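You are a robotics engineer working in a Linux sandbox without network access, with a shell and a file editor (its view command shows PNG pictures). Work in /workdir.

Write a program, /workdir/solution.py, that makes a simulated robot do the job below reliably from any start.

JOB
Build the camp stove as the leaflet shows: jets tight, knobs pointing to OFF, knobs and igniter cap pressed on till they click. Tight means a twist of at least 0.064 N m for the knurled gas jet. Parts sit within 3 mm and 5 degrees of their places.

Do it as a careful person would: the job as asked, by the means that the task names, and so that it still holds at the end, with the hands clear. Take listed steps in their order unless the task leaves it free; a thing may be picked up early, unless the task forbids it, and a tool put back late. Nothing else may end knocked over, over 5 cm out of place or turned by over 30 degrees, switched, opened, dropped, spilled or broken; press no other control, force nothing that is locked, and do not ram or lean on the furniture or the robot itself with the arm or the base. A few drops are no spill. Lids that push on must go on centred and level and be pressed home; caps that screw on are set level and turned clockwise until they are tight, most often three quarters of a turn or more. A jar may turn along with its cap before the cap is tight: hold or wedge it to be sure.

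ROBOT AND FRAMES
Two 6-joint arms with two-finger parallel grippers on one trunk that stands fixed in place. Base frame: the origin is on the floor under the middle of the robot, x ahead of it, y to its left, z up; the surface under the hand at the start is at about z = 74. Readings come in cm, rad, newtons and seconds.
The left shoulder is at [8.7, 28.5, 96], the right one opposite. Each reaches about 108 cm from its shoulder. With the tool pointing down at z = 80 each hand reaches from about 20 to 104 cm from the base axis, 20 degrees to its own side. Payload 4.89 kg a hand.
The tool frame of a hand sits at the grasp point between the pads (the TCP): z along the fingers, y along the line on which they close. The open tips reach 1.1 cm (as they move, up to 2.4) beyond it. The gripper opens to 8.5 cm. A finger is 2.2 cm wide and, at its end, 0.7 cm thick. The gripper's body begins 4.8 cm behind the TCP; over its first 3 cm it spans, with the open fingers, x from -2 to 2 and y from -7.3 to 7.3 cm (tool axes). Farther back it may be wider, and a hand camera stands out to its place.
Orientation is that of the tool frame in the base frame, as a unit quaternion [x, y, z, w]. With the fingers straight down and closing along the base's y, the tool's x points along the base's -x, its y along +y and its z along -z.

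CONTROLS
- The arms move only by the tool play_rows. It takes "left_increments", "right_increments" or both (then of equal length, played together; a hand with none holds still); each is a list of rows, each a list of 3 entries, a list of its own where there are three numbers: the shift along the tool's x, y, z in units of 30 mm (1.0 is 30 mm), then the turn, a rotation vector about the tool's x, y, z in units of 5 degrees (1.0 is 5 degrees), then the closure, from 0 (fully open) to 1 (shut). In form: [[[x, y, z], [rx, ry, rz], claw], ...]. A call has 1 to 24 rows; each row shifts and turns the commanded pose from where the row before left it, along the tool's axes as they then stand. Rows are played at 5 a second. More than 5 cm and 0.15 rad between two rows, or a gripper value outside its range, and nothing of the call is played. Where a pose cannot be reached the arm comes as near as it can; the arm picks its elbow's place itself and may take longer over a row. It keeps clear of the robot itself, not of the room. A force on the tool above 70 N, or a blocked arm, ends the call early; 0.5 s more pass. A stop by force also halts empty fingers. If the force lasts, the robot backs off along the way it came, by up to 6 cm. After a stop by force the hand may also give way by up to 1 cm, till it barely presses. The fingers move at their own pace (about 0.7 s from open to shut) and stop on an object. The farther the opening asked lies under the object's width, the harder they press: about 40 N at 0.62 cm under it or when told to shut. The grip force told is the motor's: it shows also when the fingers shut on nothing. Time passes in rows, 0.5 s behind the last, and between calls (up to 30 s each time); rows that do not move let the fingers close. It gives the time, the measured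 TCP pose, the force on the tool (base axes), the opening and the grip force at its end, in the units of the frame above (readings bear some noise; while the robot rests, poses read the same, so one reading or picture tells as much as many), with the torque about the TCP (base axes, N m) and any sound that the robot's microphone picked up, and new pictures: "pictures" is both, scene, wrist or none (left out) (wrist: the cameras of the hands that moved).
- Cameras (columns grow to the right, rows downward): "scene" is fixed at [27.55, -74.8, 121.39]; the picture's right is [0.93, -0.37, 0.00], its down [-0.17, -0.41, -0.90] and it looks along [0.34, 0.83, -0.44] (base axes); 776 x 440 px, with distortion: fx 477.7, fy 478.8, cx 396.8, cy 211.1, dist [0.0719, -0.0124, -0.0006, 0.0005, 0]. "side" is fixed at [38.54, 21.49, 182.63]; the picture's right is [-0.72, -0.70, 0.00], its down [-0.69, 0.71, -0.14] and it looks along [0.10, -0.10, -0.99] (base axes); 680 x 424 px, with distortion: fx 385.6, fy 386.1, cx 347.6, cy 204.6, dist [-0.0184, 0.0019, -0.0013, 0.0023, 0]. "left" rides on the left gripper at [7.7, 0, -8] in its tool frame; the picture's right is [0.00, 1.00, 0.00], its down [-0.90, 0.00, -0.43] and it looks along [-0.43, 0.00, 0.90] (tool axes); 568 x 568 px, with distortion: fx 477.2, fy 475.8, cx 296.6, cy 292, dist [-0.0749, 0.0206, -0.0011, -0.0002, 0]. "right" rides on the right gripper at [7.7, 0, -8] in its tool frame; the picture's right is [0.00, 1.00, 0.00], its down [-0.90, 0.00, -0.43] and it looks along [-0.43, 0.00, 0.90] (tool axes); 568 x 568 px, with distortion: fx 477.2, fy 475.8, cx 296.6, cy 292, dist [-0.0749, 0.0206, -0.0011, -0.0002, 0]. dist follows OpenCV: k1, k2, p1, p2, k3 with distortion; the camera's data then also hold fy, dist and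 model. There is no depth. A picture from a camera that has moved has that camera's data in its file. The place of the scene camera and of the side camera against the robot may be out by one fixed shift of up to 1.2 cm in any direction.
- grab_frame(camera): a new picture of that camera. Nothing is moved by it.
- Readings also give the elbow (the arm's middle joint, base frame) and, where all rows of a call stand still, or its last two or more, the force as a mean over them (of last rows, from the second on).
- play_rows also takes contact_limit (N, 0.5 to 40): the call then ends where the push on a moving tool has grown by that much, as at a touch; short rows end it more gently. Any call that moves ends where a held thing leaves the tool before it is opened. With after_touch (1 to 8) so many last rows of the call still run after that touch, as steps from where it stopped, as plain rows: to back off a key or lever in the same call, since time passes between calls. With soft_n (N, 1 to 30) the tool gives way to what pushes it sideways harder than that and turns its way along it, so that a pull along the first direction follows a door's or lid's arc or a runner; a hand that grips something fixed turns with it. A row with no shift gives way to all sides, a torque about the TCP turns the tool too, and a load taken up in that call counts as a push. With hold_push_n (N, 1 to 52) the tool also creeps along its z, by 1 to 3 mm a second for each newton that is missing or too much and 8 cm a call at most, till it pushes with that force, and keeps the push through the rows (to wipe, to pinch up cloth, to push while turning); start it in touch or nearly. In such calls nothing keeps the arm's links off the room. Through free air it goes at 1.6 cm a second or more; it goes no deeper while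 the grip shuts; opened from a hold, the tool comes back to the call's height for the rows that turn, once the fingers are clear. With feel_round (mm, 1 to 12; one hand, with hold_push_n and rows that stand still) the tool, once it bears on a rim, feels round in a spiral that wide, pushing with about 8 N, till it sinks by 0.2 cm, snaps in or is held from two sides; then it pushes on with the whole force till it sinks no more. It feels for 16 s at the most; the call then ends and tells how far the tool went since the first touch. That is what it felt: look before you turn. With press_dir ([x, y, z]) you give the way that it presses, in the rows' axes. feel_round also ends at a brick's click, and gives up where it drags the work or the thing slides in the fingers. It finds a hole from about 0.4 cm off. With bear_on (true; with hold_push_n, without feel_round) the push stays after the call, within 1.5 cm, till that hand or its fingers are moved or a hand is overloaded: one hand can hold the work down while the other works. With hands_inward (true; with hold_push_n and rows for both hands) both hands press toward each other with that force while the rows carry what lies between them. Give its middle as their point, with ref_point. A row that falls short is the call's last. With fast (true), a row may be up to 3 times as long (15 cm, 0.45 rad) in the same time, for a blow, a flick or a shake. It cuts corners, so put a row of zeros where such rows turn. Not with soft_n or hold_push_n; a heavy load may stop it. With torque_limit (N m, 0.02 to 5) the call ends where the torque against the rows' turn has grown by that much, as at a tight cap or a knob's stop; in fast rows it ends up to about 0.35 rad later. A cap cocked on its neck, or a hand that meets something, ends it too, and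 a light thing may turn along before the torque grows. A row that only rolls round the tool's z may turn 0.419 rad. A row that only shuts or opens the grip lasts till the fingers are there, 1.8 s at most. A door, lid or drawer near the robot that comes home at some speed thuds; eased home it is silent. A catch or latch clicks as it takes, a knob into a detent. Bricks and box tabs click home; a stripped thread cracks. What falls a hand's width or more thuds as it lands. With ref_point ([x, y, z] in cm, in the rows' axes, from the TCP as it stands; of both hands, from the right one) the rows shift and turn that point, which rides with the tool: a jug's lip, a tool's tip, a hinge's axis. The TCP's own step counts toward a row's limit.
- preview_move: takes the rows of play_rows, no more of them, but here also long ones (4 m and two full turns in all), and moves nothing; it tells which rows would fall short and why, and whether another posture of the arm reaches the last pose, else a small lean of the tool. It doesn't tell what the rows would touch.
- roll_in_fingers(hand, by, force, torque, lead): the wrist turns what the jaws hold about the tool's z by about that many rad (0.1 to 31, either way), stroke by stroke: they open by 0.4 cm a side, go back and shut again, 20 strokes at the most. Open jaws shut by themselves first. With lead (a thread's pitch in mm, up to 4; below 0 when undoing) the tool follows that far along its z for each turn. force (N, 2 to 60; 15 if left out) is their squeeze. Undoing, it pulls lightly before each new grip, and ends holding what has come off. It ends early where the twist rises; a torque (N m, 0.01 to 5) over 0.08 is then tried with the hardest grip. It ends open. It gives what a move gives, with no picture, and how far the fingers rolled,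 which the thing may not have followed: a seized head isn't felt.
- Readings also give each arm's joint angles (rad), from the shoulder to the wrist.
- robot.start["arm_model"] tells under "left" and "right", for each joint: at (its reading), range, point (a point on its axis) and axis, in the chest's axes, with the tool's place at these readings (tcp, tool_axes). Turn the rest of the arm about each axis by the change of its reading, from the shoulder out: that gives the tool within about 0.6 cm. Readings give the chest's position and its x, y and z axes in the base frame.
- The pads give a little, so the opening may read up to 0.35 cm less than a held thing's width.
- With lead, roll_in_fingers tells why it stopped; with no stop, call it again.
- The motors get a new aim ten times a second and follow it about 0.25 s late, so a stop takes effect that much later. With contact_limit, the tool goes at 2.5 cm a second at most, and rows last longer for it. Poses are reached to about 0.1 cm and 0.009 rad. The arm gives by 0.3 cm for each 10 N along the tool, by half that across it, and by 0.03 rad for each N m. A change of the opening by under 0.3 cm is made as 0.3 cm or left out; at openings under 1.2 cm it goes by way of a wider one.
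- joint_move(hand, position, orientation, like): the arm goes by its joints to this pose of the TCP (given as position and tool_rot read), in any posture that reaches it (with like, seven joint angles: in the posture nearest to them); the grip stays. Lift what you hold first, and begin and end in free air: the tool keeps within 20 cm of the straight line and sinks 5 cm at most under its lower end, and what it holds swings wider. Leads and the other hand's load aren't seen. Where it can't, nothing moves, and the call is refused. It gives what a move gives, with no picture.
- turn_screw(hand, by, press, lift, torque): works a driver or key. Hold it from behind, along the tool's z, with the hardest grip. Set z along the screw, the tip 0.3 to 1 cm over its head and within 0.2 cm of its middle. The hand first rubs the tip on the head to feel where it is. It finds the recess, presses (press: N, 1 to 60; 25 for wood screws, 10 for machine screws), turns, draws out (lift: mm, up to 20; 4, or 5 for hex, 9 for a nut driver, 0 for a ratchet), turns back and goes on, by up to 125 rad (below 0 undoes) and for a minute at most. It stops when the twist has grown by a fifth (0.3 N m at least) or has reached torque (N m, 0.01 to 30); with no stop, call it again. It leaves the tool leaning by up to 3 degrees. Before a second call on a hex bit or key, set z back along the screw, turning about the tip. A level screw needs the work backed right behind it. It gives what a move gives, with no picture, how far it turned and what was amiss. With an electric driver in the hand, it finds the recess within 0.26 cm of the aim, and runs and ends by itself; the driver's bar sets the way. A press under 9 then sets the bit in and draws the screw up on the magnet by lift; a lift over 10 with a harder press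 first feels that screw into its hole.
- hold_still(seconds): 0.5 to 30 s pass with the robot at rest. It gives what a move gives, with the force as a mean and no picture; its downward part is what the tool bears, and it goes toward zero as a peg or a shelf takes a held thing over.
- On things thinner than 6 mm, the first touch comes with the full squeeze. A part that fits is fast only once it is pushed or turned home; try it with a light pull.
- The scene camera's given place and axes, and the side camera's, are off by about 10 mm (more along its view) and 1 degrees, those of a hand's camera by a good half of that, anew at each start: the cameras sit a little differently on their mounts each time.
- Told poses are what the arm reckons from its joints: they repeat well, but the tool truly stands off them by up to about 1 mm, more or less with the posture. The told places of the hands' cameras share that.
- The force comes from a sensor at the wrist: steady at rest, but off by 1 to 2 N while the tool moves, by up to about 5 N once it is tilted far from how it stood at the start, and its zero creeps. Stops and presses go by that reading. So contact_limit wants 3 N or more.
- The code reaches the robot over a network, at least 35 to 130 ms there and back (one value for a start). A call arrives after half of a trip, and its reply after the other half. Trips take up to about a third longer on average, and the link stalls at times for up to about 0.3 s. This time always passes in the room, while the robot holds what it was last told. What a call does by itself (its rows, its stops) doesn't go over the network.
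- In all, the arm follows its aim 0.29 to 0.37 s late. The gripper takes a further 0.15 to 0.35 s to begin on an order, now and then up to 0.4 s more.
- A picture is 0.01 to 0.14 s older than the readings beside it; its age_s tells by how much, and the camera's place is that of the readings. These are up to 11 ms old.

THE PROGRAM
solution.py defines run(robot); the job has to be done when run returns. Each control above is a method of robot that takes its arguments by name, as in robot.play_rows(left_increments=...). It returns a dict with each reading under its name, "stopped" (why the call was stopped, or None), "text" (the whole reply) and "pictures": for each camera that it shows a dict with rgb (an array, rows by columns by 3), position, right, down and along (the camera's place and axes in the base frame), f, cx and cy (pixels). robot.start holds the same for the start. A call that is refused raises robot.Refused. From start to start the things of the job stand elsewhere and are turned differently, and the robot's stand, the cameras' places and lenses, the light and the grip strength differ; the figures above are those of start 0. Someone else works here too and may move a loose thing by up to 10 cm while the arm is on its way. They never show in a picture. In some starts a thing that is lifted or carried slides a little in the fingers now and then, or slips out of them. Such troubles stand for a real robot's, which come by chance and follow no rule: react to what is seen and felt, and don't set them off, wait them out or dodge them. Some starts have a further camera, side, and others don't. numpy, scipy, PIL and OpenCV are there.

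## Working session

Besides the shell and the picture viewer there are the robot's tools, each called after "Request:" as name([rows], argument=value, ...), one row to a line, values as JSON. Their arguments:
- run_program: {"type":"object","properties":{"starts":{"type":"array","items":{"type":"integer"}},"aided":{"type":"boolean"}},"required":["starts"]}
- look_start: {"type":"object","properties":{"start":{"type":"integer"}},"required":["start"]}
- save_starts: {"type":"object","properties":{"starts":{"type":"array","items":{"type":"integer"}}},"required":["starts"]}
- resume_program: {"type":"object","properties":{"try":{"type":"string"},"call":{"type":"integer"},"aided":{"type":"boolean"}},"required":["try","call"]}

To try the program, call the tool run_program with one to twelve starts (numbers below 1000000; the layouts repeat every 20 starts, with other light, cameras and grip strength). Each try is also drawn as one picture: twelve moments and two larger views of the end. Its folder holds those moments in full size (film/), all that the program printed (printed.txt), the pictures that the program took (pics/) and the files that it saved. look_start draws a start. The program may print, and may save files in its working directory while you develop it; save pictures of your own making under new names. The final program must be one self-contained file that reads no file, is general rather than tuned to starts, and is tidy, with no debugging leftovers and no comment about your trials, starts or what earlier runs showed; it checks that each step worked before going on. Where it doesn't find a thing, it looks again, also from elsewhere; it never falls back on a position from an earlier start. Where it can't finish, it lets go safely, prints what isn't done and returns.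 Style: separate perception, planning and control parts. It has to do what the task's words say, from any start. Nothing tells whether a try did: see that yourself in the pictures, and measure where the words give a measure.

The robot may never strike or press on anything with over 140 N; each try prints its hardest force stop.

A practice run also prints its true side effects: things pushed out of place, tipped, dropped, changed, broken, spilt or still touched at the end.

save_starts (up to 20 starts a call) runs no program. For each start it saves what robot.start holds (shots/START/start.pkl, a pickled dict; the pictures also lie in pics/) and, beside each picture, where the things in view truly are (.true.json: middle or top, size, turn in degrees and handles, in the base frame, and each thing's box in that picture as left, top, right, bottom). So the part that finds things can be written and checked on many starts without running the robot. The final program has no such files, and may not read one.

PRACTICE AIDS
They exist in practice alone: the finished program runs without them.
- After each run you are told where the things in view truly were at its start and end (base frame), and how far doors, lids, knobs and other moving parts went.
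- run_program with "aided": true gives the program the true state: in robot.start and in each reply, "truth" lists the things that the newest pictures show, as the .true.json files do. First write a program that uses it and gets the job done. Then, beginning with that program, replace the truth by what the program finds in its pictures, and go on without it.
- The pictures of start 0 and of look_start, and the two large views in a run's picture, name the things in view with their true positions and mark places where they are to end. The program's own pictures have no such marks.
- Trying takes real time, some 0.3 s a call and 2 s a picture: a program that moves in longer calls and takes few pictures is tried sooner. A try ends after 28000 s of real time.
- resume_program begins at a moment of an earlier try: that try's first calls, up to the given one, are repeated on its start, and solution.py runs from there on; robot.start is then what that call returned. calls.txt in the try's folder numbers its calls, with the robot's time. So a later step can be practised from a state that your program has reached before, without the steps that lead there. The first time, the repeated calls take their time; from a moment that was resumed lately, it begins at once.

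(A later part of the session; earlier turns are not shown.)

```bash
cd /workdir; cat dev/p3_planning.py
```

```text
# ====================================================================== planning

class Kinematics:
    """Closed-form reach of one arm, elbow up, with the link lengths taken from the robot's model."""

    def __init__(self, model, chest):
        points, axes = np.array(model['point']) + chest, np.array(model['axis'])
        self.base = points[0]
        self.upper_arm = norm(np.cross(points[3] - points[1], axes[1]))
        self.forearm = norm(np.cross(points[4] - points[3], axes[1]))
        self.offset = (points[5] - points[0]) @ axes[1]
        self.wrist = norm(np.cross(points[6] - points[5], axes[6]))
        self.hand = norm(np.cross(np.array(model['tcp']) + chest - points[5], axes[5]))

    def solve(self, tools):
        """For tool poses: the reach in reserve (below 0 if out of reach), the wrist's roll and the links."""
        along = tools[:, :3, 2]
        wrist = tools[:, :3, 3] - self.hand * along
        out = wrist - self.base
        radius = norm(out[:, :2], axis=1)
        bearing = np.arctan2(out[:, 1], out[:, 0]) - np.arcsin(np.clip(self.offset / radius, -1, 1))
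        ahead = np.column_stack([np.cos(bearing), np.sin(bearing), 0 * bearing])
        across = np.cross(Z, ahead)
        link = unit(np.cross(along, across))
        knuckle = wrist - self.wrist * link
        forward, up = ((knuckle - self.base) * ahead).sum(1), knuckle[:, 2] - self.base[2]
        span = np.hypot(forward, up)
        bend = (self.upper_arm ** 2 + span ** 2 - self.forearm ** 2) / (2 * self.upper_arm * span)
        rise = np.arctan2(up, forward) + np.arccos(np.clip(bend, -1, 1))
        elbow = self.base + self.upper_arm * (np.cos(rise)[:, None] * ahead + np.sin(rise)[:, None] * Z)
        roll = np.degrees(np.arctan2(-(tools[:, :3, 1] * link).sum(1), -(tools[:, :3, 0] * link).sum(1)))
        pitch = np.degrees(np.arctan2(link[:, 2], (link * ahead).sum(1)))
        awkward = ((np.abs((along * across).sum(1)) > 0.95) | (np.abs(roll) > 171) | (pitch < -70) | (pitch > 105)
                   | (radius < 26) | (span < 24) | (rise > np.radians(135)))
        reserve = np.where(awkward, -9.0, self.upper_arm + self.forearm - 0.35 - span)
        inner = knuckle - self.offset * across
        links = [wrist, knuckle, inner] + [inner + share * (elbow - inner) for share in (0.2, 0.4, 0.6, 0.8, 1.0)]
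        return reserve, roll, np.stack(links, 1)


LINK_RADIUS = 6.0
HAND_BODY = np.array([(0, -1.7, -7, 2.2), (0, 1.7, -7, 2.2), (0, 0, -10.5, 4), (0, 0, -14, 4), (0, 0, -18, 4.4),
                      (8.3, 0, -9.3, 2.4), (5, 0, -11.5, 1.8)])


def hand_shape(opening, closed=None):
    """Spheres (x, y, z, radius) that make up the hand; the tips stand out as far as they will when closed."""
    tip, inner = tip_reach(opening if closed is None else closed), opening / 2
    finger = [(x, inner + y, tip - back, 0) for x in (-1.1, -0.55, 0, 0.55, 1.1)
              for y, back in ((0, 0), (0.35, 0), (0.7, 0), (1.4, 0.65))]
    finger += [(x, inner + y, tip - back, 0) for x in (-1.1, 1.1) for y in (0, 0.7, 1.4) for back in (0.65, 1.3, 2, 2.8, 3.6)]
    finger += [(x, y, z, radius) for x in (-0.5, 0.5) for y, z, radius in (
        (inner + 1.2, tip - 4.5, 1.0), (inner + 2.2, tip - 5.2, 1.1), (inner / 2 + 3.8, tip / 2 - 6.4, 1.2), (5.3, -7.6, 1.4))]
    finger = np.array(finger)
    return np.vstack([finger, finger * (1, -1, 1, 1), HAND_BODY])


def load_shape(kind, pose):
    """Points on a held part, in the frame in which the part has this pose."""
    if kind.flat:
        points = np.array([(x, 0, z) for x in np.linspace(kind.low[0], kind.high[0], 15) for z in np.linspace(0, kind.high[2], 9)])
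        points = points[Thing(kind, np.eye(4)).distance(points) < 0.01]
    else:
        points = np.vstack([circle(kind.high[0], z=z, count=12) for z in (0, kind.high[2])])
    points = moved(pose, points)
    return np.column_stack([points, np.zeros(len(points))])


def gaps(points, radii, things):
    """For each set of spheres, the least distance to the things, up to 3 cm."""
    least = np.full(points.shape[:2], 3.0)
    radii = np.broadcast_to(radii, least.shape)
    for thing in things:
        near = ((points - thing.middle) ** 2).sum(2) < (thing.kind.radius + radii + 3) ** 2
        if near.any():
            least[near] = np.minimum(least[near], thing.distance(points[near]) - radii[near])
    return least.min(1)


class Planner:
    """Plans for one arm among the things that the scene knows of."""
    ROOM_SIDE = 74.0

    def __init__(self, kinematics, scene):
        self.kinematics, self.scene = kinematics, scene
        self.other_arm = np.zeros((0, 4))

    def spheres(self, tools, shape):
        reserve, roll, links = self.kinematics.solve(tools)
        points = np.concatenate([moved(tools, shape[:, :3]), links], 1)
        return reserve, roll, points, np.r_[shape[:, 3], np.full(links.shape[1], LINK_RADIUS)]

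    def check(self, tools, shape, things):
        """The reserve of reach, the roll and the clearance at each tool pose."""
        reserve, roll, points, radii = self.spheres(tools, shape)
        gap, able = np.full(len(tools), -9.0), reserve > 0
        if able.any():
            points = points[able]
            least = np.minimum(gaps(points, radii, things), (self.ROOM_SIDE - np.abs(points[..., 1]) - radii).min(1))
            for *centre, radius in self.other_arm:
                least = np.minimum(least, (norm(points - centre, axis=2) - radii).min(1) - radius)
            gap[able] = least
        return reserve, roll, gap

    def costs(self, tools, shape, close=(), lift=0.0):
        """How awkward each tool pose is, inf if it can't be had. The hand may come right up to things in `close`."""
        flat = tools.reshape(-1, 4, 4)
        apart = [thing for thing in self.scene.things() if thing not in close]
        reserve, roll, gap = self.check(flat, shape, apart)
        able = gap > 0.2
        if able.any() and close:
            able[able] = self.check(flat[able], shape, close)[2] > 0.04
        if able.any() and lift:
            able[able] = self.check(raised(flat[able], lift), shape, apart)[2] > 0.2
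        across = -np.sign(self.kinematics.base[1]) * flat[:, 1, 3]
        cost = 2.5 * ramp(gap, 1.0, 0.2) + ramp(reserve, 5, 0) + (roll / 180) ** 2 + 4 * ramp(across, 5, 45)
        return np.where(able, cost, np.inf).reshape(tools.shape[:-2])

    def viewpoint(self, target, direction, distance, size, near, shape, loyalty=1.0):
        """A tool pose, turned much like `near`, from which the camera sees a thing of that size along direction."""
        tools = np.concatenate([VIEW_TURNS, YAWS @ near])
        wish = direction @ tools[:, :3, :3]
        lowest = np.degrees(np.arctan(size / distance)) - 4
        forward = np.clip(np.degrees(np.arctan2(-wish[:, 0], wish[:, 2])), lowest, max(lowest, 28))
        sideways = np.clip(np.degrees(np.arctan2(wish[:, 1], wish[:, 2])), -17, 17)
        rays = unit(np.column_stack([-np.tan(np.radians(forward)), np.tan(np.radians(sideways)), np.ones(len(tools))]))
        tools[:, :3, 3] = target - np.einsum('kij,kj->ki', tools[:, :3, :3], distance * rays + CAMERA_ON_TOOL[:3, 3])
        miss = np.degrees(np.arccos(np.clip((rays * unit(wish)).sum(1), -1, 1)))
        swing = np.degrees(Rotation.from_matrix(near[:3, :3].T @ tools[:, :3, :3]).magnitude())
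        cost = miss / 10 + loyalty * swing / 90 + self.costs(tools, shape + (0, 0, 0, 1.0))
        return tools[cost.argmin()] if np.isfinite(cost.min()) else None

    def within_reach(self, tool):
        inward = unit((self.kinematics.base - tool[:3, 3]) * (1, 1, 0))
        tools = np.array([shift(*inward * step) @ tool for step in np.arange(0, 25, 0.5)])
        return tools[(self.kinematics.solve(tools)[0] > 0.1).argmax()]

    def route(self, start, goal, shape, things):
        """Tool poses, one a row, that lead clear of everything from start to goal; None if there is no way."""
        ends = np.array([start, goal])
        _, rolls, end_gaps = self.check(ends, shape, things)
        lowest = max(start[2, 3], goal[2, 3])
        for height, inward in [(None, 0)] + [(lowest + up, inward) for inward in (0, 12) for up in range(0, 34, 3)]:
            keys = [start, goal]
            if height is not None:
                tops = [shift(*unit((self.kinematics.base - end[:3, 3]) * (1, 1, 0)) * inward) @ raised(end, height - end[2, 3])
                        for end in ends]
                keys = [start] + [self.within_reach(top) for top in tops] + [goal]
            for extra in (0, 360, -360):
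                path = np.concatenate([glide(a, b, extra if index == len(keys) // 2 - 1 else 0)
                                       for index, (a, b) in enumerate(zip(keys, keys[1:]))])
                reserve, roll, _ = self.kinematics.solve(path)
                if np.abs(np.diff(np.r_[rolls[0], roll])).max() < 60:
                    break
            else:
                continue
            fine = np.concatenate([path, halfway(path)])
            away = norm(fine[:, None, :2, 3] - ends[:, :2, 3], axis=2)
            needed = np.minimum((np.minimum(0.6 * end_gaps, end_gaps - 0.1) + 0.1 * away).min(1), 1.8)
            if reserve.min() > -0.1 and (self.check(fine, shape, things)[2] >= needed).all():
                return path
        return None

    def swing(self, axis, tool, shape, close, sign):
        """How many degrees the tool can turn about a pose's z before it meets something or its reach ends."""
        angles = np.arange(8, 300, 8)
        tools = np.array([axis @ shift(z=0.3) @ turn(Z, sign * angle) @ inv(axis) @ tool for angle in angles])
        roll = self.kinematics.solve(np.concatenate([tool[None], tools]))[1]
        able = np.isfinite(self.costs(tools, shape, close)) & (np.abs(np.diff(roll)) < 30) & (np.abs(roll[1:]) < np.maximum(150, np.abs(roll[:-1])))
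        return 8 * int(np.cumprod(able).sum())


YAWS = np.array([turn(Z, angle) for angle in range(0, 360, 15)])
VIEW_TURNS = np.concatenate([YAWS @ turn(Y, pitch) @ turn(X, bank) @ TOOL_DOWN
                             for pitch in (-30, -15, 0, 15, 30) for bank in (-15, 0, 15)])


def glide(start, goal, extra=0.0, stride=4.5, swing=7.5):
    """Poses from start (left out) to goal that ease in and out; extra adds whole turns about the vertical."""
    x, y, z, w = Rotation.from_matrix(goal[:3, :3] @ start[:3, :3].T).as_quat()
    yaw = (np.degrees(2 * np.arctan2(z, w)) + 180) % 360 - 180 + extra
    rest = Rotation.from_matrix((turn(Z, -yaw) @ goal)[:3, :3] @ start[:3, :3].T).as_rotvec()
    way = goal[:3, 3] - start[:3, 3]
    size = max(norm(way) / stride, np.hypot(yaw, np.degrees(norm(rest))) / swing)
    count = int(np.ceil(size)) + 2 if size > 0.3 else 1
    pace = np.minimum(np.minimum(np.arange(1, count + 1), np.arange(count, 0, -1)), 3)
    shares = (np.cumsum(pace) / pace.sum())[:, None]
    poses = np.tile(np.eye(4), (count, 1, 1))
    turning = Rotation.from_rotvec(shares * np.radians(yaw) * Z) * Rotation.from_rotvec(shares * rest)
    poses[:, :3, :3] = turning.as_matrix() @ start[:3, :3]
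    poses[:, :3, 3] = start[:3, 3] + shares * way
    return poses


def halfway(path):
    middles = path[1:].copy()
    middles[:, :3, 3] = (path[1:, :3, 3] + path[:-1, :3, 3]) / 2
    return middles


def symmetries(kind):
    return YAWS[:1] if kind is KNOB else YAWS[::12] if kind.flat else YAWS


def upright_grasps(kind):
    """Tool poses on a standing part, in the part's frame, and what each costs."""
    grasps, costs, reach = [], [], tip_reach(kind.width)
    if kind.flat:
        end = kind.high[0] - 1.4
        for along, tilt in itertools.product((0, -2, 2, -end, end), range(-60, 61, 15)):
            grasps.append(shift(along, 0, kind.tip_height + 1) @ turn(Y, tilt) @ TOOL_DOWN @ shift(z=1 - reach))
            costs.append(abs(tilt) / 12 + 0.3 * abs(along))
    else:
        for yaw, tilt in itertools.product(YAWS if kind is KNOB else YAWS[:1], range(-36, 37, 12)):
            inset = max(0.45, 1.1 - abs(tilt) / 30)
            grasps.append(yaw @ shift(z=kind.tip_height + inset * abs(np.sin(np.radians(tilt)))) @ turn(Y, tilt)
                          @ TOOL_DOWN @ shift(np.sign(tilt) * (1.1 - inset), 0, -reach))
            costs.append(abs(tilt) / 6)
    return np.array(grasps), np.array(costs)


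def wide_opening(kind):
    return 2.3 if kind.flat else kind.width + 1.4


def release_opening(kind):
    return 2.3 if kind.flat else kind.width + 0.7


def approach_height(kind):
    return 3.5 if kind.flat else 5.0


def grasp_costs(planner, kind, pose, grasps, opening, close):
    """For each grasp on a part at this pose: the cost and the best of the part's equal poses."""
    poses = pose @ symmetries(kind)
    costs = planner.costs(poses[:, None] @ grasps, hand_shape(opening, kind.width), close, approach_height(kind))
    return costs.min(0), poses[costs.argmin(0)]


@dataclass
class Carry:
    """One arm takes a part at pose `source` with a grasp and leaves it at pose `goal`."""
    cost: float
    side: str
    source: np.ndarray
    grasp: np.ndarray
    goal: np.ndarray


def plan_carry(planners, scene, part, goal):
    """The best way for a single arm to bring a standing part to a goal; its cost is inf if there is none."""
    grasps, costs = upright_grasps(part.kind)
    options = []
    for side, planner in planners.items():
        take, sources = grasp_costs(planner, part.kind, part.pose, grasps, wide_opening(part.kind), scene.bases() + [part])
        leave, goals = grasp_costs(planner, part.kind, goal, grasps, release_opening(part.kind), scene.bases() + [part])
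        best = (costs + take + leave).argmin()
        options.append(Carry((costs + take + leave)[best], side, sources[best], grasps[best], goals[best]))
    return min(options, key=lambda option: option.cost)


class Scene:
    """What is known of the things on the table."""

    def __init__(self):
        self.table = Thing(TABLE, shift(z=TABLE_HEIGHT))
        self.stove = []     # case, fittings and pins
        self.fixtures = []  # leaflet and racks
        self.loose = []
        self.fitted = []

    @property
    def level(self):
        return self.table.pose[2, 3]

    @property
    def stove_pose(self):
        return self.stove[0].pose

    def place_stove(self, pose):
        if self.stove:
            change = pose @ inv(self.stove_pose)
            for thing in self.stove + self.fitted:
                thing.pose = change @ thing.pose
        else:
            self.stove = [Thing(kind, pose) for kind in (CASE, FITTINGS, PINS)]

    def rack_of(self, part):
        """The rack that a plate stands in, if any."""
        foot = part.pose[None, :3, 3] + 0.3 * Z
        racks = [thing for thing in self.fixtures if thing.kind in RACKS and thing.distance(foot)[0] < 0]
        return racks[0] if racks and part.kind.flat and lean(part.pose) < 10 else None

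    def place_rack(self, rack, pose):
        for thing in [part for part in self.loose if self.rack_of(part) is rack]:
            thing.pose = pose @ inv(rack.pose) @ thing.pose
        rack.pose = pose

    def things(self):
        return [self.table] + self.stove + self.fixtures + self.loose + self.fitted

    def screens(self):
        """The things that can hide others from a camera above the table."""
        return self.things()[1:]

    def bases(self):
        """The things that parts stand on, which the fingertips have to come close to."""
        burners = [part for part in self.fitted if part.kind in (JET, CUP, RING)]
        return [self.table, self.stove[0], self.stove[2]] + burners
```

```bash
cd /workdir; cat dev/p4_control.py
```

```text
# ======================================================================= control

class Setback(Exception):
    """Something did not go as planned; the step may be tried again."""


class Hand:
    """One arm with its gripper and its camera."""

    def __init__(self, robot, side, scene):
        self.robot, self.side, self.scene = robot, side, scene
        self.planner = Planner(Kinematics(robot.start['arm_model'][side], np.array(robot.start['chest position'])), scene)
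        self.camera = Camera()
        self.sign = 1 if side == 'left' else -1
        self.rest = shift(43, 46 * self.sign, 117) @ TOOL_DOWN
        self.bias = np.zeros(3)   # added to told places, so that both arms agree on where things are
        self.opening = FULL_OPENING
        self.load = None          # the held part, posed in the tool's frame
        self.heard = ''
        self.read(robot.start)
        self.aim, self.samples = self.pose, 1

    def read(self, reply):
        side = self.side
        self.pose = shift(*(self.bias + reply[side + '_position']))
        self.pose[:3, :3] = Rotation.from_quat(reply[side + '_tool_rot']).as_matrix()
        self.width = reply[side + '_gripper_width']
        self.force = np.array(reply.get(side + '_mean force', reply[side + '_ft_force']))
        self.torque = np.array(reply[side + '_moment'])
        self.heard += str(reply.get('heard', ''))

    def rebase(self, offset):
        self.bias = self.bias + offset
        self.pose, self.aim = shift(*offset) @ self.pose, shift(*offset) @ self.aim

    @property
    def held(self):
        """The held part as it stands in the room."""
        return Thing(self.load.kind, self.pose @ self.load.pose)

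    @property
    def shape(self):
        return np.vstack([hand_shape(self.opening)] + ([load_shape(self.load.kind, self.load.pose)] if self.load else []))

    def play(self, path, **options):
        """Go through the tool poses, one a row. True if a limit in the options ended the move."""
        claw = float(np.clip(1 - self.opening / FULL_OPENING, 0, 1))
        for first in range(0, len(path), 24):
            poses = [self.aim] + list(path[first:first + 24])
            steps = [untwist(inv(a) @ b).round(6) for a, b in zip(poses, poses[1:])]
            rows = [[(step[:3] / 3).tolist(), (step[3:] / 5).tolist(), claw] for step in steps]
            reply = self.robot.play_rows(**{self.side + '_increments': rows}, **options)
            self.read(reply)
            self.aim, stop = poses[-1], reply['stopped']
            if stop:
                self.aim, self.samples = (nearest_on(poses, self.pose), 2) if "row's line" in stop else (self.pose, 1)
                if 'left the tool' in stop:
                    raise Setback('the part slipped out of the fingers')
                if not options:
                    raise Setback(stop)
                return True
        return False

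    def follow(self, path):
        """Go along a path in free air, come to rest, and learn from the reading where the arm is aimed."""
        self.play(list(path) + [path[-1]])
        error = untwist(inv(self.aim) @ self.pose)
        astray = norm(error[:3]) > 0.25 or norm(error[3:]) > 1.5
        self.samples = 1 if astray else min(self.samples + 1, 8)
        self.aim = self.aim @ twist(error / self.samples)
        return not astray

    def move(self, goal):
        if not self.follow(glide(self.aim, goal)) and not self.follow(glide(self.aim, goal)):
            raise Setback('the arm fell short of its aim')

    def rise(self, height):
        self.move(raised(self.aim, height))

    def travel(self, goal):
        if norm(untwist(inv(self.aim) @ goal)) < 0.1:
            return
        path = self.planner.route(self.aim, goal, self.shape, self.scene.things())
        if path is None:
            raise Setback('there is no clear way')
        if not self.follow(path):
            self.move(goal)

    def lower(self, goal, step, limit):
        """Go straight to the goal in short rows. True if something was touched on the way."""
        return self.play(glide(self.aim, goal, stride=step), contact_limit=limit)

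    def feel_for_hole(self):
        self.play([self.aim] * 2, hold_push_n=8, feel_round=3, press_dir=(-self.aim[2, :3]).round(4).tolist())
        self.aim, self.samples = self.pose, 1

    def rub(self, frame, size):
        """Bear lightly on a rim and rub to and fro along the frame's y, in lanes side by side along its x."""
        start, axes = self.aim, frame[:3, :3]
        offsets = [(0, 0)] + [(lane * size / 2.5, (-1) ** index * across * size)
                              for index, lane in enumerate((0, 1, -1, 2, -2)) for across in (-1, -0.33, 0.33, 1)] + [(0, 0)] * 3
        self.play([shift(*(axes @ (x, y, 0) - 0.13 * Z)) @ start for x, y in offsets])

    def ease(self, free_force):
        """Step aside by as much as the arm is bent sideways."""
        push = (self.force - free_force) * (1, 1, 0)
        if norm(push) > 1:
            self.play([shift(*push / max(30, norm(push) / 0.25)) @ self.aim] * 3)

    def wait(self, rows=1):
        self.play([self.aim] * rows)

    def grip(self, opening):
        if opening != self.opening:
            self.opening = opening
            self.wait()

    def mean_twist(self, count):
        """The torque about the vertical, as a mean over several readings."""
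        total = 0.0
        for _ in range(count):
            self.wait()
            total += self.torque[2]
        return total / count

    def look(self):
        picture = self.robot.grab_frame(camera=self.side)['pictures'][self.side]
        return View(dict(picture, position=self.bias + picture['position']), self.camera, self.pose, self.width)

    def look_at(self, target, direction, distance, size, near, loyalty=1.0):
        tool = self.planner.viewpoint(target, direction, distance, size, near, self.shape, loyalty)
        if tool is None:
            raise Setback('there is no place to look from')
        self.travel(tool)
        return self.look()


def nearest_on(poses, pose):
    """The pose on a path that is nearest to a given one."""
    weights, options = np.array([1, 1, 1, 0.05, 0.05, 0.05]), []
    for a, b in zip(poses, poses[1:]):
        step, got = untwist(inv(a) @ b), untwist(inv(a) @ pose)
        share = np.clip((got * weights) @ (step * weights) / (norm(step * weights) ** 2 + 1e-12), 0, 1)
        options.append((norm((got - share * step) * weights), a @ twist(share * step)))
    return min(options, key=lambda option: option[0])[1]


class Builder:
    """Does the job: looks the table over, then fits the parts in the leaflet's order."""

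    def __init__(self, robot):
        self.scene = Scene()
        self.hands = {side: Hand(robot, side, self.scene) for side in ('left', 'right')}
        self.planners = {side: hand.planner for side, hand in self.hands.items()}
        for hand, other in itertools.permutations(self.hands.values()):
            _, _, points, radii = other.planner.spheres(other.rest[None], other.shape)
            spheres = np.column_stack([points[0], radii + 4])[radii > 1.5]
            hand.planner.other_arm = np.vstack([spheres, np.r_[other.rest[:3, 3], 11]])

    def use(self, side):
        """The hand on that side, with the other one out of its way."""
        for hand in self.hands.values():
            if hand.side != side and norm(hand.aim[:3, 3] - hand.rest[:3, 3]) > 1:
                hand.travel(hand.rest)
        return self.hands[side]

    # ---- getting to know the table

    def survey(self, side):
        hand, views = self.use(side), []
        for x, y in ((43, 46), (68, 42), (68, 14), (43, 14)):
            hand.travel(shift(x, y * hand.sign, 117) @ TOOL_DOWN)
            views.append(hand.look())
        return views

    def explore(self):
        scene = self.scene
        for hand in self.hands.values():
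            hand.rise(hand.rest[2, 3] - hand.aim[2, 3])
            hand.move(hand.rest)
        surveys = {side: self.survey(side) for side in self.hands}
        for side, hand in self.hands.items():
            hand.camera.balance(surveys[side])
        views = surveys['left'] + surveys['right']
        scene.place_stove(find_stove(views, scene.level)[0])
        for side, hand in self.hands.items():
            pose = calibrate(hand.camera, surveys[side], scene.stove_pose)
            if pose is not None:
                scene.place_stove(pose)
        scene.fixtures.append(Thing(LEAFLET, find_leaflet(views, scene.level, scene.screens())[0]))
        for kind in RACKS:
            rack, plates, _ = find_rack(views, scene.level, kind, scene.screens())
            scene.fixtures.append(rack)
            scene.loose += plates
        self.calibrate_hand('right', surveys['right'], leads=True)
        self.calibrate_hand('left', surveys['left'], leads=False)
        for rack in scene.fixtures[1:]:
            scene.place_rack(rack, fit(rack, views, (1.5, 1.2, 0, 0, 0, 4), scene.screens())[0])
        found = find_standing(views, [kind for kind, _ in STEPS if not kind.flat], scene.level, scene.screens())
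        for kind, seats in STEPS:
            scene.loose += [part for part, merit in found if part.kind is kind and merit > 0.35][:len(seats)]

    def calibrate_hand(self, side, survey, leads):
        """Touch the deck to learn its height, then look at it from all round to learn the camera's seat."""
        hand, scene = self.use(side), self.scene
        spots = np.array([scene.stove_pose @ shift(x, -5.3, 2) for x in (-13, 13)])
        tools = (spots[:, None] @ YAWS @ TOOL_DOWN @ shift(z=-tip_reach(0))).reshape(-1, 4, 4)
        costs = hand.planner.costs(tools, hand_shape(0))
        if np.isfinite(costs.min()):
            hand.grip(0)
            hand.travel(tools[costs.argmin()])
            if hand.lower(raised(hand.aim, -3.5), 0.2, 4):
                hand.rebase(Z * (scene.stove_pose[2, 3] + tip_reach(0) - hand.pose[2, 3]))
            hand.rise(4)
            hand.grip(FULL_OPENING)
        views = []
        for yaw, distance in ((-100, 19), (-100, 33), (0, 33), (0, 19), (100, 19), (100, 33)):
            near = turn(Z, yaw) @ TOOL_DOWN
            direction = (near @ CAMERA_ON_TOOL)[:3, 2]
            views.append(hand.look_at(scene.stove_pose[:3, 3], unit(direction - 0.6 * Z), distance, 5, near, 3))
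        pose = calibrate(hand.camera, views + survey, scene.stove_pose)
        if pose is None:
            raise Setback('the stove is not where it seemed to be')
        if leads:
            scene.place_stove(pose)
        else:
            hand.rebase(scene.stove_pose[:3, 3] - pose[:3, 3])

    # ---- taking a part

    def choose(self, kind, seats):
        """The part and the carry for the first of these seats, leaving good ones for the others."""
        parts = [part for part in self.scene.loose if part.kind is kind]
        if not parts:
            raise Setback('no %s is in sight' % kind.name)
        carries = [[plan_carry(self.planners, self.scene, part, self.scene.stove_pose @ seat) for seat in seats] for part in parts]
        order = min(itertools.permutations(range(len(parts))),
                    key=lambda order: sum(min(carries[i][j].cost, 99) * (0.9 ** j) for j, i in enumerate(order[:len(seats)])))
        return parts[order[0]], carries[order[0]][0]

    def locate(self, hand, part, near):
        """Measure from close by where a loose part stands."""
        kind, screens = part.kind, self.scene.screens()
        top = part.pose[:3, 3] + kind.high[2] * Z
        if kind.flat:
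            views = [hand.look_at(top, unit(side * 0.3 * part.pose[:3, 1] - Z), 22, 8, near) for side in (1, -1)]
            rack = self.scene.rack_of(part)
            self.scene.place_rack(rack, fit(rack, views, (1.5, 1.2, 0, 0, 0, 4), screens)[0])
            pose, merit = fit_in_slot(part, views, screens)
        else:
            views = [hand.look_at(top, -Z, 16, kind.high[0] + 1, near, 0.3)]
            pose, merit = fit(part, views, (1.5, 1.5, 0, 0, 0, 0), screens)
        if kind is KNOB and merit > 0.3:
            pose, merit = read_arrow(pose, views, [thing for thing in screens if thing is not part])
        if merit < 0.27:
            raise Setback('the %s is not where it was' % kind.name)
        part.pose = pose

    def take(self, hand, part, carry):
        kind, tool = part.kind, carry.source @ carry.grasp
        hand.travel(raised(tool, approach_height(kind)))
        pose, merit = fit(part, [hand.look()], (0.3, 0.3, 0, 5 * kind.flat, 0, 0), self.scene.screens())
        if merit < 0.2:
            raise Setback('the %s is not where it was' % kind.name)
        if hand.lower(tool, 0.5, 6):
            raise Setback('something is under the fingers')
        hand.grip(max(kind.width - 0.8, 0))
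        if not 0.7 * kind.width - 0.05 < hand.width < kind.width + 0.15 or hand.width < kind.width - 0.4:
            raise Setback('the fingers did not close on the %s' % kind.name)
        offset = untwist(inv(hand.pose) @ carry.source @ carry.grasp) * (1, 0, 1, 0, 1, 0)
        hand.load = Thing(kind, twist(offset) @ inv(carry.grasp))
        self.scene.loose.remove(part)
        hand.rise(approach_height(kind))

    # ---- fitting it

    def track_stove(self, hand, view, near):
        screens = self.scene.screens() + ([hand.held] if hand.load else [])
        pose, merit = fit(self.scene.stove[1], [view], (0.3, 0.3, 0, 0, 0, 0.3), screens, near)
        if merit > 0.25:
            self.scene.place_stove(pose)

    def set_on(self, hand, seat):
        """Lower the held part onto its seat, feeling for the way in if it catches."""
        kind, scene = hand.load.kind, self.scene

        def tool_at(height):
            return raised(scene.stove_pose @ seat, height) @ inv(hand.load.pose)

        def height():
            return hand.held.pose[2, 3] - (scene.stove_pose @ seat)[2, 3]

        hand.travel(tool_at(approach_height(kind)))
        self.track_stove(hand, hand.look(), scene.stove_pose @ seat)
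        hand.move(tool_at(kind.entry + 0.35))
        free_force = hand.force
        for attempt in range(5):
            hand.lower(tool_at(-0.4), *((0.08, 3) if kind.flat else (0.15, 4)))
            if height() < kind.rest + (0.12 if kind is JET else 0.2) or attempt == (4 if kind.flat else 2):
                break
            if kind.flat:
                hand.rub(scene.stove_pose @ seat, 0.2 + 0.05 * attempt)
                hand.ease(free_force)
            else:
                hand.feel_for_hole()
        if kind.flat:
            hand.wait(2)
            hand.ease(free_force)

    def screw_in(self, hand):
        """Run the held jet down its stud stroke by stroke, then tighten it by the torque at the wrist."""
        axis, shut, turned = hand.held.pose, hand.opening, 0.0
        close, shape = self.scene.bases(), hand_shape(release_opening(JET), JET.width)

        def arc(angle):
            count = int(np.ceil(abs(angle) / 8))
            return [axis @ turn(Z, angle * share) @ inv(axis) @ hand.aim for share in np.arange(1, count + 1) / count]

        slack = [hand.mean_twist(2)]
        while turned < 7 * 360:
            stroke, start = hand.planner.swing(axis, hand.aim, shape, close, -1), hand.aim
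            if stroke and hand.play(arc(-stroke), torque_limit=0.06):
                for _ in range(min(14, hand.planner.swing(axis, hand.aim, shape, close, -1) // 3)):
                    if hand.torque[2] - np.mean(slack) > 0.06 and hand.mean_twist(5) - np.mean(slack) > 0.082:
                        return
                    hand.play(arc(-3))
                stroke = -heading(hand.aim @ inv(start)) % 360
            turned += max(stroke, 30)
            hand.grip(release_opening(JET))
            back = hand.planner.swing(axis, hand.aim, shape, close, 1)
            if back:
                hand.follow(arc(back))
            sunk = hand.held.pose[2, 3] - self.scene.stove_pose[2, 3] - max(JET.rest - turned / 3600, 0)
            hand.play([raised(hand.aim, -np.clip(sunk, 0, 0.2))])
            slack.append((hand.torque[2] + hand.mean_twist(1)) / 2)
            hand.grip(shut)
            if abs(hand.width - JET.width) > 0.25:
                raise Setback('the jet fell off its stud')
        raise Setback('the jet does not get tight')

    def press_home(self, hand, part):
        """Press a part that has been set on its pin with the shut fingertips until it clicks."""
        hand.rise(part.kind.high[2] + 0.6)
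        hand.grip(0)
        rest = hand.force[2]
        if not hand.lower(raised(hand.aim, -1.8), 0.2, 4):
            raise Setback('the %s is not on its pin' % part.kind.name)
        for _ in range(9):
            if 'snap' in hand.heard or 'click' in hand.heard:
                return
            if hand.force[2] - rest > 52:
                break
            hand.play([raised(hand.aim, -0.15), raised(hand.aim, -0.3)])
        raise Setback('the %s did not click' % part.kind.name)

    def cage(self, hand, kind):
        """Close the fingers round a plate without gripping it, so that it settles upright on its foot."""
        hand.grip(kind.width + 0.2)
        hand.wait(2)
        hand.grip(release_opening(kind))

    def inspect(self, hand, part):
        """How far the part that was just left is from its seat, as a twist; None if it isn't seen there."""
        scope = (0.3, 0.1, 0, 8, 0, 0) if part.kind.flat else (0.6, 0.6, 0, 0, 0, 0)
        pose, merit = fit(part, [hand.look()], scope, self.scene.screens())
        return untwist(inv(part.pose) @ pose) if merit > 0.2 else None

    def install(self, kind, seats):
        scene = self.scene
        part, carry = self.choose(kind, seats)
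        hand = self.use(carry.side)
        hand.grip(wide_opening(kind))
        self.locate(hand, part, carry.source @ carry.grasp)
        carry = plan_carry({hand.side: hand.planner}, scene, part, scene.stove_pose @ seats[0])
        if np.isinf(carry.cost):
            raise Setback('the %s is out of reach' % kind.name)
        seat, hand.heard = inv(scene.stove_pose) @ carry.goal, ''
        self.take(hand, part, carry)
        self.set_on(hand, seat)
        if kind is JET:
            self.screw_in(hand)
        hand.grip(release_opening(kind))
        hand.load, part.pose, low = None, scene.stove_pose @ seat, hand.aim
        scene.fitted.append(part)
        if kind in (CAP, KNOB):
            self.press_home(hand, part)
        for _ in range(3):
            if kind.flat:
                hand.move(low)
                self.cage(hand, kind)
            hand.move(raised(low, approach_height(kind)))
            hand.grip(wide_opening(kind))
            error = self.inspect(hand, part)
            if error is None or norm(error[:3]) > 0.3:
                raise Setback('the %s is not on its seat' % kind.name)
            if abs(error[3]) < 1.8:
                return

    def let_go(self, hand):
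        """After a setback: open the fingers and lift them clear."""
        hand.load = None
        hand.grip(max(hand.opening, min(hand.width + 1.0, FULL_OPENING)))
        hand.move(hand.planner.within_reach(raised(hand.aim, 4)))

    def build(self):
        self.explore()
        for kind, seats in STEPS:
            for index in range(len(seats)):
                self.fit_one(kind, seats[index:])
        for hand in self.hands.values():
            hand.travel(hand.rest)

    def fit_one(self, kind, seats):
        self.install(kind, seats)


def run(robot):
    Builder(robot).build()
```

```bash
cd /workdir; cat dev/hook.py dev/mock.py dev/lg.sh dev/v.py dev/off.py; ls runs
```

```text
# ---------------------------------------------------------------- dev hook
import os, sys, time, pickle, traceback, copyreg
np.set_printoptions(precision=2, suppress=True, linewidth=250)
_LOG = open('log.txt', 'w', buffering=1); _S = dict(calls=0, clock=0, views=0, depth=0, t0=time.time(), B=None)
_KINDS = {k.name: k for k in list(globals().values()) if isinstance(k, Kind)}
def log(*a): print('%4d %6.1f' % (_S['calls'], _S['clock']), ' ' * _S['depth'], *a, file=_LOG)
def p6(p): return np.r_[p[:3, 3], lean(p) if p[2, 2] > 0 else 180 - lean(p), heading(p)]
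def dump_things(ts): return [(t.kind.name, t.pose.copy()) for t in ts]
class Spy:
    def __init__(s, r): s.r, s.start, s.Refused = r, r.start, r.Refused
    def __getattr__(s, n):
        def f(**k):
            _S['calls'] += 1
            rep = getattr(s.r, n)(**k); _S['clock'] = rep.get('clock', _S['clock'])
            if rep.get('stopped') and 'as much as was asked' not in rep['stopped']: log('STOP', rep['stopped'][:150])
            extra = [l for l in rep['text'].split('\n') if not l.startswith(('left', 'right', 'chest', 'clock', 'stopped')) and n != 'grab_frame']
            if extra: log('TEXT', extra)
            _S['text'] = [l for l in rep['text'].split('\n') if not l.startswith(('left_', 'right_', 'chest', 'clock')) and 'joints allow' not in l]
            return rep
        return f
def wrap(owner, name, after=None, before=None):
    get = (lambda: owner[name]) if isinstance(owner, dict) else (lambda: getattr(owner, name))
    f = get()
    def g(*a, **k):
        if before: before(*a, **k)
        _S['depth'] += 1
        try: r = f(*a, **k)
        finally: _S['depth'] -= 1
        if after: after(r, *a, **k)
        return r
    owner.__setitem__(name, g) if isinstance(owner, dict) else setattr(owner, name, g)
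def _look(v, h):
    _S['views'] += 1; v.id = _S['views']
    pickle.dump(dict(png=cv2.imencode('.png', v.raw)[1], matrix=v.matrix, dist=v.distortion, told=v.told, tool=v.tool, width=h.width, side=h.side,
                     correction=h.camera.correction, white=h.camera.white, things=dump_things(h.scene.things()),
                     held=dump_things([h.held]) if h.load else [], calls=_S['calls']), open('v%03d.pkl' % v.id, 'wb'))
wrap(Hand, 'look', _look)
def _fit(r, thing, views, scope, *a, **k):
    caller = sys._getframe(2)
    if isinstance(caller.f_locals.get('self'), Builder) or caller.f_code.co_name == 'fit_in_slot' and len(views) < 4:
        about = a[1] if len(a) > 1 and a[1] is not None else thing.pose
        log('fit', caller.f_code.co_name, thing.kind.name, 'v', [v.id for v in views], 'd', untwist(inv(about) @ r[0] @ inv(thing.pose) @ about), 'merit %.2f' % r[1])
wrap(globals(), 'fit', _fit)
wrap(globals(), 'calibrate', lambda r, c, v, s: log('calibrate', untwist(c.correction), None if r is None else p6(r)))
for _n in ('find_stove', 'find_leaflet', 'read_arrow'):
    wrap(globals(), _n, lambda r, *a, _n=_n, **k: log(_n, p6(r[0]), '%.2f' % r[1]))
wrap(globals(), 'find_rack', lambda r, *a, **k: log('find_rack', p6(r[0].pose), '%.2f' % r[2]))
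wrap(globals(), 'find_standing', lambda r, *a, **k: log('standing', ' '.join('%s(%.1f,%.1f)%.2f' % (t.kind.name.split()[-1], *t.pose[:2, 3], m) for t, m in r[:14])))
def _h(h): return '%.2f' % (h.held.pose[2, 3] - h.scene.stove_pose[2, 3]) if h.load else 'z%.2f' % h.pose[2, 3]
wrap(Hand, 'lower', lambda r, h, g, *a: log('lower', r, 'left', (inv(h.scene.stove_pose) @ h.pose)[:3, 3] - (inv(h.scene.stove_pose) @ g)[:3, 3], 'h', _h(h), 'f', h.force))
wrap(Hand, 'feel_for_hole', lambda r, h: log('feel h', _h(h), 'at', (inv(h.scene.stove_pose) @ h.held.pose)[:3, 3]))
wrap(Hand, 'rub', lambda r, h, f, s: log('rub h', _h(h), 'f', h.force @ f[:3, :3], 'm', h.torque @ f[:3, :3]))
wrap(Hand, 'rebase', lambda r, h, o: log('rebase', h.side, o))
wrap(Hand, 'mean_twist', lambda r, h, n: log('twist %.3f' % r, n, _h(h), 'w', h.width))
wrap(Hand, 'follow', lambda r, h, p: r or log('ASTRAY', p6(p[-1]), p6(h.pose), _S['text']))
wrap(Planner, 'swing', lambda r, *a: log('swing', r, a[-1]))
def _take(b, h, part, c):
    log('take', h.side, 'from', p6(c.source @ c.grasp), 'to', p6(c.goal @ c.grasp), 'cost %.1f' % c.cost)
def _inhand(h, v, tag):
    about = h.pose @ shift(z=1.5)
    p, m = fit(h.held, [v], (0.5, 0, 0.7, 0, 10, 0), h.scene.screens(), about)
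    log('inhand', tag, 'v', v.id, untwist(inv(about) @ p @ inv(h.held.pose) @ about), '%.2f' % m, 'w', h.width)
wrap(Builder, 'take', lambda r, b, h, *a: _inhand(h, h.look(), 'lift'), _take)
wrap(Builder, 'track_stove', lambda r, b, h, v, n: h.load and _inhand(h, v, 'over'))
wrap(Builder, 'press_home', lambda r, b, h, p: log('pressed', h.force, h.heard))
def save_state(b, tag):
    st = dict(calls=_S['calls'], scene={k: dump_things(getattr(b.scene, k)) for k in ('stove', 'fixtures', 'loose', 'fitted')},
              hands={s: dict(correction=h.camera.correction, white=h.camera.white, slack=h.camera.slack, bias=h.bias, aim=h.aim, opening=h.opening) for s, h in b.hands.items()})
    pickle.dump(st, open('state_%d.pkl' % _S['calls'], 'wb'))
def _fit_one(b, kind, seats):
    save_state(b, ''); log('=====', kind.name, len(seats), 'real %.0f' % (time.time() - _S['t0']))
    n = len(b.scene.fitted)
    for attempt in range(1):
        try: return b.install(kind, seats)
        except Setback as e:
            log('SETBACK', e); print('SETBACK', kind.name, len(seats), e)
            for h in b.hands.values():
                if norm(h.aim[:3, 3] - h.rest[:3, 3]) > 1:
                    at = h.pose[:3, 3].copy(); at[2] = 76
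                    try:
                        b.let_go(h); h.grip(8.5); v = h.look_at(at, -Z, 38, 15, h.aim); log('after', v.id)
                    except Setback as e: log('SETBACK2', e)
Builder.fit_one = _fit_one
def run(robot):
    try: Builder(Spy(robot)).build()
    except Exception: log(traceback.format_exc()); print(traceback.format_exc()[-600:])
    log('end real %.0f cpu %.0f' % (time.time() - _S['t0'], time.process_time()))
"""Kinematic stand-in for the robot: real survey pictures for explore, perception stubbed afterwards."""
import sys,os,pickle,time,traceback; sys.path.insert(0,'/workdir/dev')
import main; from main import *
np.set_printoptions(precision=2,suppress=True,linewidth=200)
class Fake:
    def __init__(s,n):
        s.n=n; s.start=pickle.load(open(f'/workdir/shots/{n}/start.pkl','rb')); s.T={}; s.w={}; s.rows=0; s.calls=0; s.pics=0; s.B=None; s.spin=0
        for h in ('left','right'):
            s.T[h]=shift(*s.start[h+'_position'])@TOOL_DOWN; s.w[h]=8.5
    def rep(s,stop=None,heard=''):
        r=dict(stopped=stop,text='',heard=heard)
        for h in s.T:
            r.update({h+'_position':list(s.T[h][:3,3]),h+'_tool_rot':Rotation.from_matrix(s.T[h][:3,:3]).as_quat(),h+'_gripper_width':s.w[h],h+'_ft_force':[0,0,0],h+'_moment':[0,0,.15*(s.spin>1400 and s.w[h]<1.5)]})
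        return r
    def play_rows(s,**k):
        s.calls+=1; h='left' if 'left_increments' in k else 'right'; rows=k[h+'_increments']; assert 0<len(rows)<=24; s.rows+=len(rows)
        H=s.B.hands[h]
        for a,b,c in rows:
            assert norm(a)*3<5 and np.radians(norm(b)*5)<.15,(a,b)
            s.T[h]=s.T[h]@twist(np.r_[np.array(a)*3,np.array(b)*5]); w=8.5*(1-c)
            res=H.planner.kinematics.solve(s.T[h][None])[0][0]
            if res<-.3: print('   out of reach',res)
            if w<s.w[h]-.01 and s.want is not None and abs(w-max(s.want.width-.8,0))<.01: w=s.want.width
            elif s.want is not None and abs(s.w[h]-s.want.width)<.001 and w<s.w[h]: w=s.w[h]
            s.w[h]=w
            if 'torque_limit' in k:
                s.spin+=abs(b[2])*5
                if s.spin>1400: return s.rep("row's line")
        if 'contact_limit' in k and s.w[h]<.1: return s.rep("row's line",'snap')
        return s.rep()
    want=None
    def grab_frame(s,camera):
        s.pics+=1; return dict(pictures={camera:s.start['pictures'][camera]})
def scene_for(n):
    f=f'/tmp/scene{n}.pkl'
    if not os.path.exists(f):
        from off import pk
        cams,S=pickle.load(open(f'/tmp/sv{n}.pkl','rb')); sc=Scene(); S[2,3]=78.8; sc.place_stove(S)
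        A=[pk(f'/workdir/runs/010_start{n}/sv_{h}{i}.pkl',cams[h]) for h in 'lr' for i in range(4)]
        sc.fixtures.append(Thing(LEAFLET,find_leaflet(A,74,sc.screens())[0]))
        for rack,kinds in ((SHIELD_RACK,[SHIELD]*4),(BAR_RACK,[SHORT_BAR,LONG_BAR]*2)):
            pose,plates,_=find_rack(A,74,[Thing(*p) for p in zip(kinds,SLOTS)],sc.screens()); sc.fixtures.append(Thing(rack,pose)); sc.loose+=[Thing(k,upright(p)) for k,p in zip(kinds,plates)]
        F=find_standing(A,[k for k,_ in STEPS if not k.flat],74,sc.screens())
        for kind,seats in STEPS: sc.loose+=[p for p,m in F if p.kind is kind and m>.35][:len(seats)]
        pickle.dump({k:[(t.kind.name,t.pose) for t in getattr(sc,k)] for k in ('stove','fixtures','loose')},open(f,'wb'))
    K={k.name:k for k in vars(main).values() if isinstance(k,Kind)}
    return {k:[Thing(K[a],b) for a,b in v] for k,v in pickle.load(open(f,'rb')).items()}
if __name__=='__main__':
    SC={int(n):scene_for(int(n)) for n in sys.argv[1:]}
    main.fit=lambda t,*a,**k:(t.pose,.5); main.read_arrow=lambda p,*a:(p@turn(Z,np.random.uniform(0,360)),.8); main.calibrate=lambda c,v,s:s
    for n,sc in SC.items():
        t=time.time(); F=Fake(n); B=F.B=Builder(F)
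        for hand in B.hands.values(): hand.rise(hand.rest[2,3]-hand.aim[2,3]); hand.move(hand.rest)
        for s in B.hands: B.survey(s)
        vars(B.scene).update(sc)
        try:
            B.calibrate_hand('right',[],True); B.calibrate_hand('left',[],False)
        except Setback as e: print('cal',e)
        for h in B.hands.values(): h.rebase(-h.bias)
        print(n,'explored',F.rows,F.calls,round(time.time()-t))
        for kind,seats in STEPS:
            for i in range(len(seats)):
                F.want=kind; F.spin=0
                try: B.install(kind,seats[i:])
                except Setback as e:
                    print('  ',kind.name,i,e,[f.name for f in traceback.extract_tb(e.__traceback__)][2:])
                    for h in B.hands.values(): B.let_go(h) if norm(h.aim[:3,3]-h.rest[:3,3])>1 else 0
        print(n,'rows',F.rows,'calls',F.calls,'pics',F.pics,'sim',F.rows/5+F.calls*.6,'cpu',round(time.time()-t))
grep -v -E "swing|twist|track_stove|lower False|inhand lift|rebase|calibrate|find_|standing" $1 | sed -e 's/  */ /g' -e 's/stopped in row [0-9]* //' -e 's/; the commanded.*//' -e 's/-\?0\. /0 /g' -e 's/\( 0\)\{3,\} *\]/]/' | cut -c1-130
import sys; sys.path.insert(0,'/workdir/dev')
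from off import *
# usage: v.py scale cols run:id[:n] ...   (n = no overlay)
ims=[]
for a in sys.argv[3:]:
    r,i,*o=a.split(':'); r=r if '_' in r else r.replace('/','_start'); v=vw(r,int(i)); T=[t for t in v.things+v.held if t.kind not in (PINS,CASE)]
    im=draw(v,[] if o else [t for t in T if edges_in_sight(t,[v],[])],v.things+v.held,scale=float(sys.argv[1]),gain=1.2); cv2.putText(im,a,(2,14),0,.5,(0,255,255)); ims.append(im)
grid(ims,int(sys.argv[2]))
import sys,pickle,json,glob,time; sys.path.insert(0,'/workdir/dev')
from main import *
np.set_printoptions(precision=2,suppress=True,linewidth=200)
def pk(f,cam,w=8.5):
    d=pickle.load(open(f,'rb')); T=shift(*d['p']); T[:3,:3]=d['R']; return View(d['pic'],cam,T,w)
def truth(s): return json.load(open(glob.glob(f'/workdir/shots/{s%20}/pics/*side.true.json')[0]))['things']
def draw(view,things,others=(),scale=1,crop=None,gain=1.):
    im=cv2.resize(np.clip(view.raw[...,::-1]*gain,0,255).astype(np.uint8),None,fx=scale,fy=scale,interpolation=cv2.INTER_CUBIC)
    for t in things:
        e=expected_edges(t,view,[o for o in others if o is not t])
        for p in e.pixels: cv2.circle(im,tuple(np.round(((p+.5)*scale-.5)*8).astype(int)),6,(255,0,255),-1,cv2.LINE_AA,3)
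    if crop:
        c=((view.project(things[0].middle[None])[0]+.5)*scale); im=cv2.getRectSubPix(im,(crop,crop),(float(round(c[0])),float(round(c[1]))))
    return im
def grid(ims,cols,f='/tmp/g.png'):
    ims=list(ims); h=max(i.shape[0] for i in ims); w=max(i.shape[1] for i in ims)
    ims=[cv2.copyMakeBorder(i,0,h-i.shape[0],0,w-i.shape[1],cv2.BORDER_CONSTANT) for i in ims]
    while len(ims)%cols: ims.append(ims[0]*0)
    cv2.imwrite(f,np.vstack([np.hstack(ims[i:i+cols]) for i in range(0,len(ims),cols)]))
import main as _m
KINDS={k.name:k for k in vars(_m).values() if isinstance(k,Kind)}
def vw(run,i):
    d=pickle.load(open(f'/workdir/runs/{run}/v{i:03d}.pkl','rb')); c=Camera(); c.correction,c.white,c.slack=d['correction'],d['white'],.15
    M=d['matrix']; T=d['told']
    v=View(dict(rgb=cv2.imdecode(d['png'],1),f=M[0,0],fy=M[1,1],cx=M[0,2],cy=M[1,2],dist=d['dist'],right=T[:3,0],down=T[:3,1],along=T[:3,2],position=T[:3,3]),c,d['tool'],d['width'])
    v.things=[Thing(KINDS[a],b) for a,b in d['things'][1:] if a in KINDS]; v.held=[Thing(KINDS[a],b) for a,b in d['held']]; v.id=i
    return v
def near(v,kind,p=None):
    p=v.tool[:3,3] if p is None else p
    return min((t for t in v.things if t.kind is kind),key=lambda t:norm(t.middle-p))
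002_start0
003_start0
004_start0
005_start0
006_start0
007_start0
008_start0
009_start0
010_start0
010_start1
010_start10
010_start11
010_start2
010_start3
010_start4
010_start5
010_start6
010_start7
010_start8
010_start9
011_start0
011_start1
011_start2
011_start3
012_start3
012_start4
012_start5
012_start6
```

```bash
cd /workdir; grep -r -B3 -A3 "left the tool" runs/01[12]_start*/log.txt | cut -c1-220 | sed 's/  */ /g'; grep -r "left the tool" runs/00*/printed.txt | cut -c1-260; head -c 600 runs/012_start5/calls.txt; for s in 3 4 6; do grep -c "rub h" runs/012_start$s/log.txt; done
```

```text
runs/012_start5/log.txt- 80 162.7 inhand over v 27 [ 0.22 0. 0.51 -0. -2.86 0. ] 0.62 w 0.38
runs/012_start5/log.txt- 82 169.3 lower True left [-0. 0.03 0.43] h 0.03 f [-0.1 0. 0.7]
runs/012_start5/log.txt- 90 177.9 RESULT long pot bar B lean 0.1 0.59 w [2.27, 0.61] off 0.03 fy -0.0 v 28
runs/012_start5/log.txt: 93 182.8 STOP stopped in row 4 (left hand): the held thing left the tool; the commanded pose is now the measured one
runs/012_start5/log.txt- 93 182.8 SETBACK the part slipped out of the fingers
runs/012_start5/log.txt- 95 185.4 ===== wind shield
runs/012_start5/log.txt- 100 195.8 fit locate shield rack v [29, 30] d [0.06 0.04 0. 0. 0. 0.1 ] merit 0.52
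runs/007_start0/printed.txt:STOP stopped in row 5 (right hand): the held thing left the tool; the commanded pose is now the measured one
runs/007_start0/printed.txt:STOP stopped in row 4 (left hand): the held thing left the tool; the commanded pose is now the measured one
runs/008_start0/printed.txt:STOP stopped in row 11 (left hand): the held thing left the tool; the commanded pose is now the measured one
1 1.8 s play_rows
2 4.3 s play_rows
3 6.1 s play_rows
4 8.8 s play_rows
5 8.9 s grab_frame
6 11.5 s play_rows
7 11.5 s grab_frame
8 14.3 s play_rows
9 14.3 s grab_frame
10 16.9 s play_rows
11 16.9 s grab_frame
12 19.9 s play_rows
13 19.9 s grab_frame
14 22.5 s play_rows
15 22.6 s grab_frame
16 25.4 s play_rows
17 25.4 s grab_frame
18 28.0 s play_rows
19 28.0 s grab_frame
20 48.7 s play_rows
21 51.8 s play_rows
22 55.2 s play_rows
23 56.8 s play_rows
24 58.7 s play_rows
25 63.8 s play_rows
26 63.8 s grab_frame
27 66.1 s play_rows
28 66.2 s grab_frame
29 70.4 s play_rows
30 70.5 s grab_frame
31 0
11
1
```

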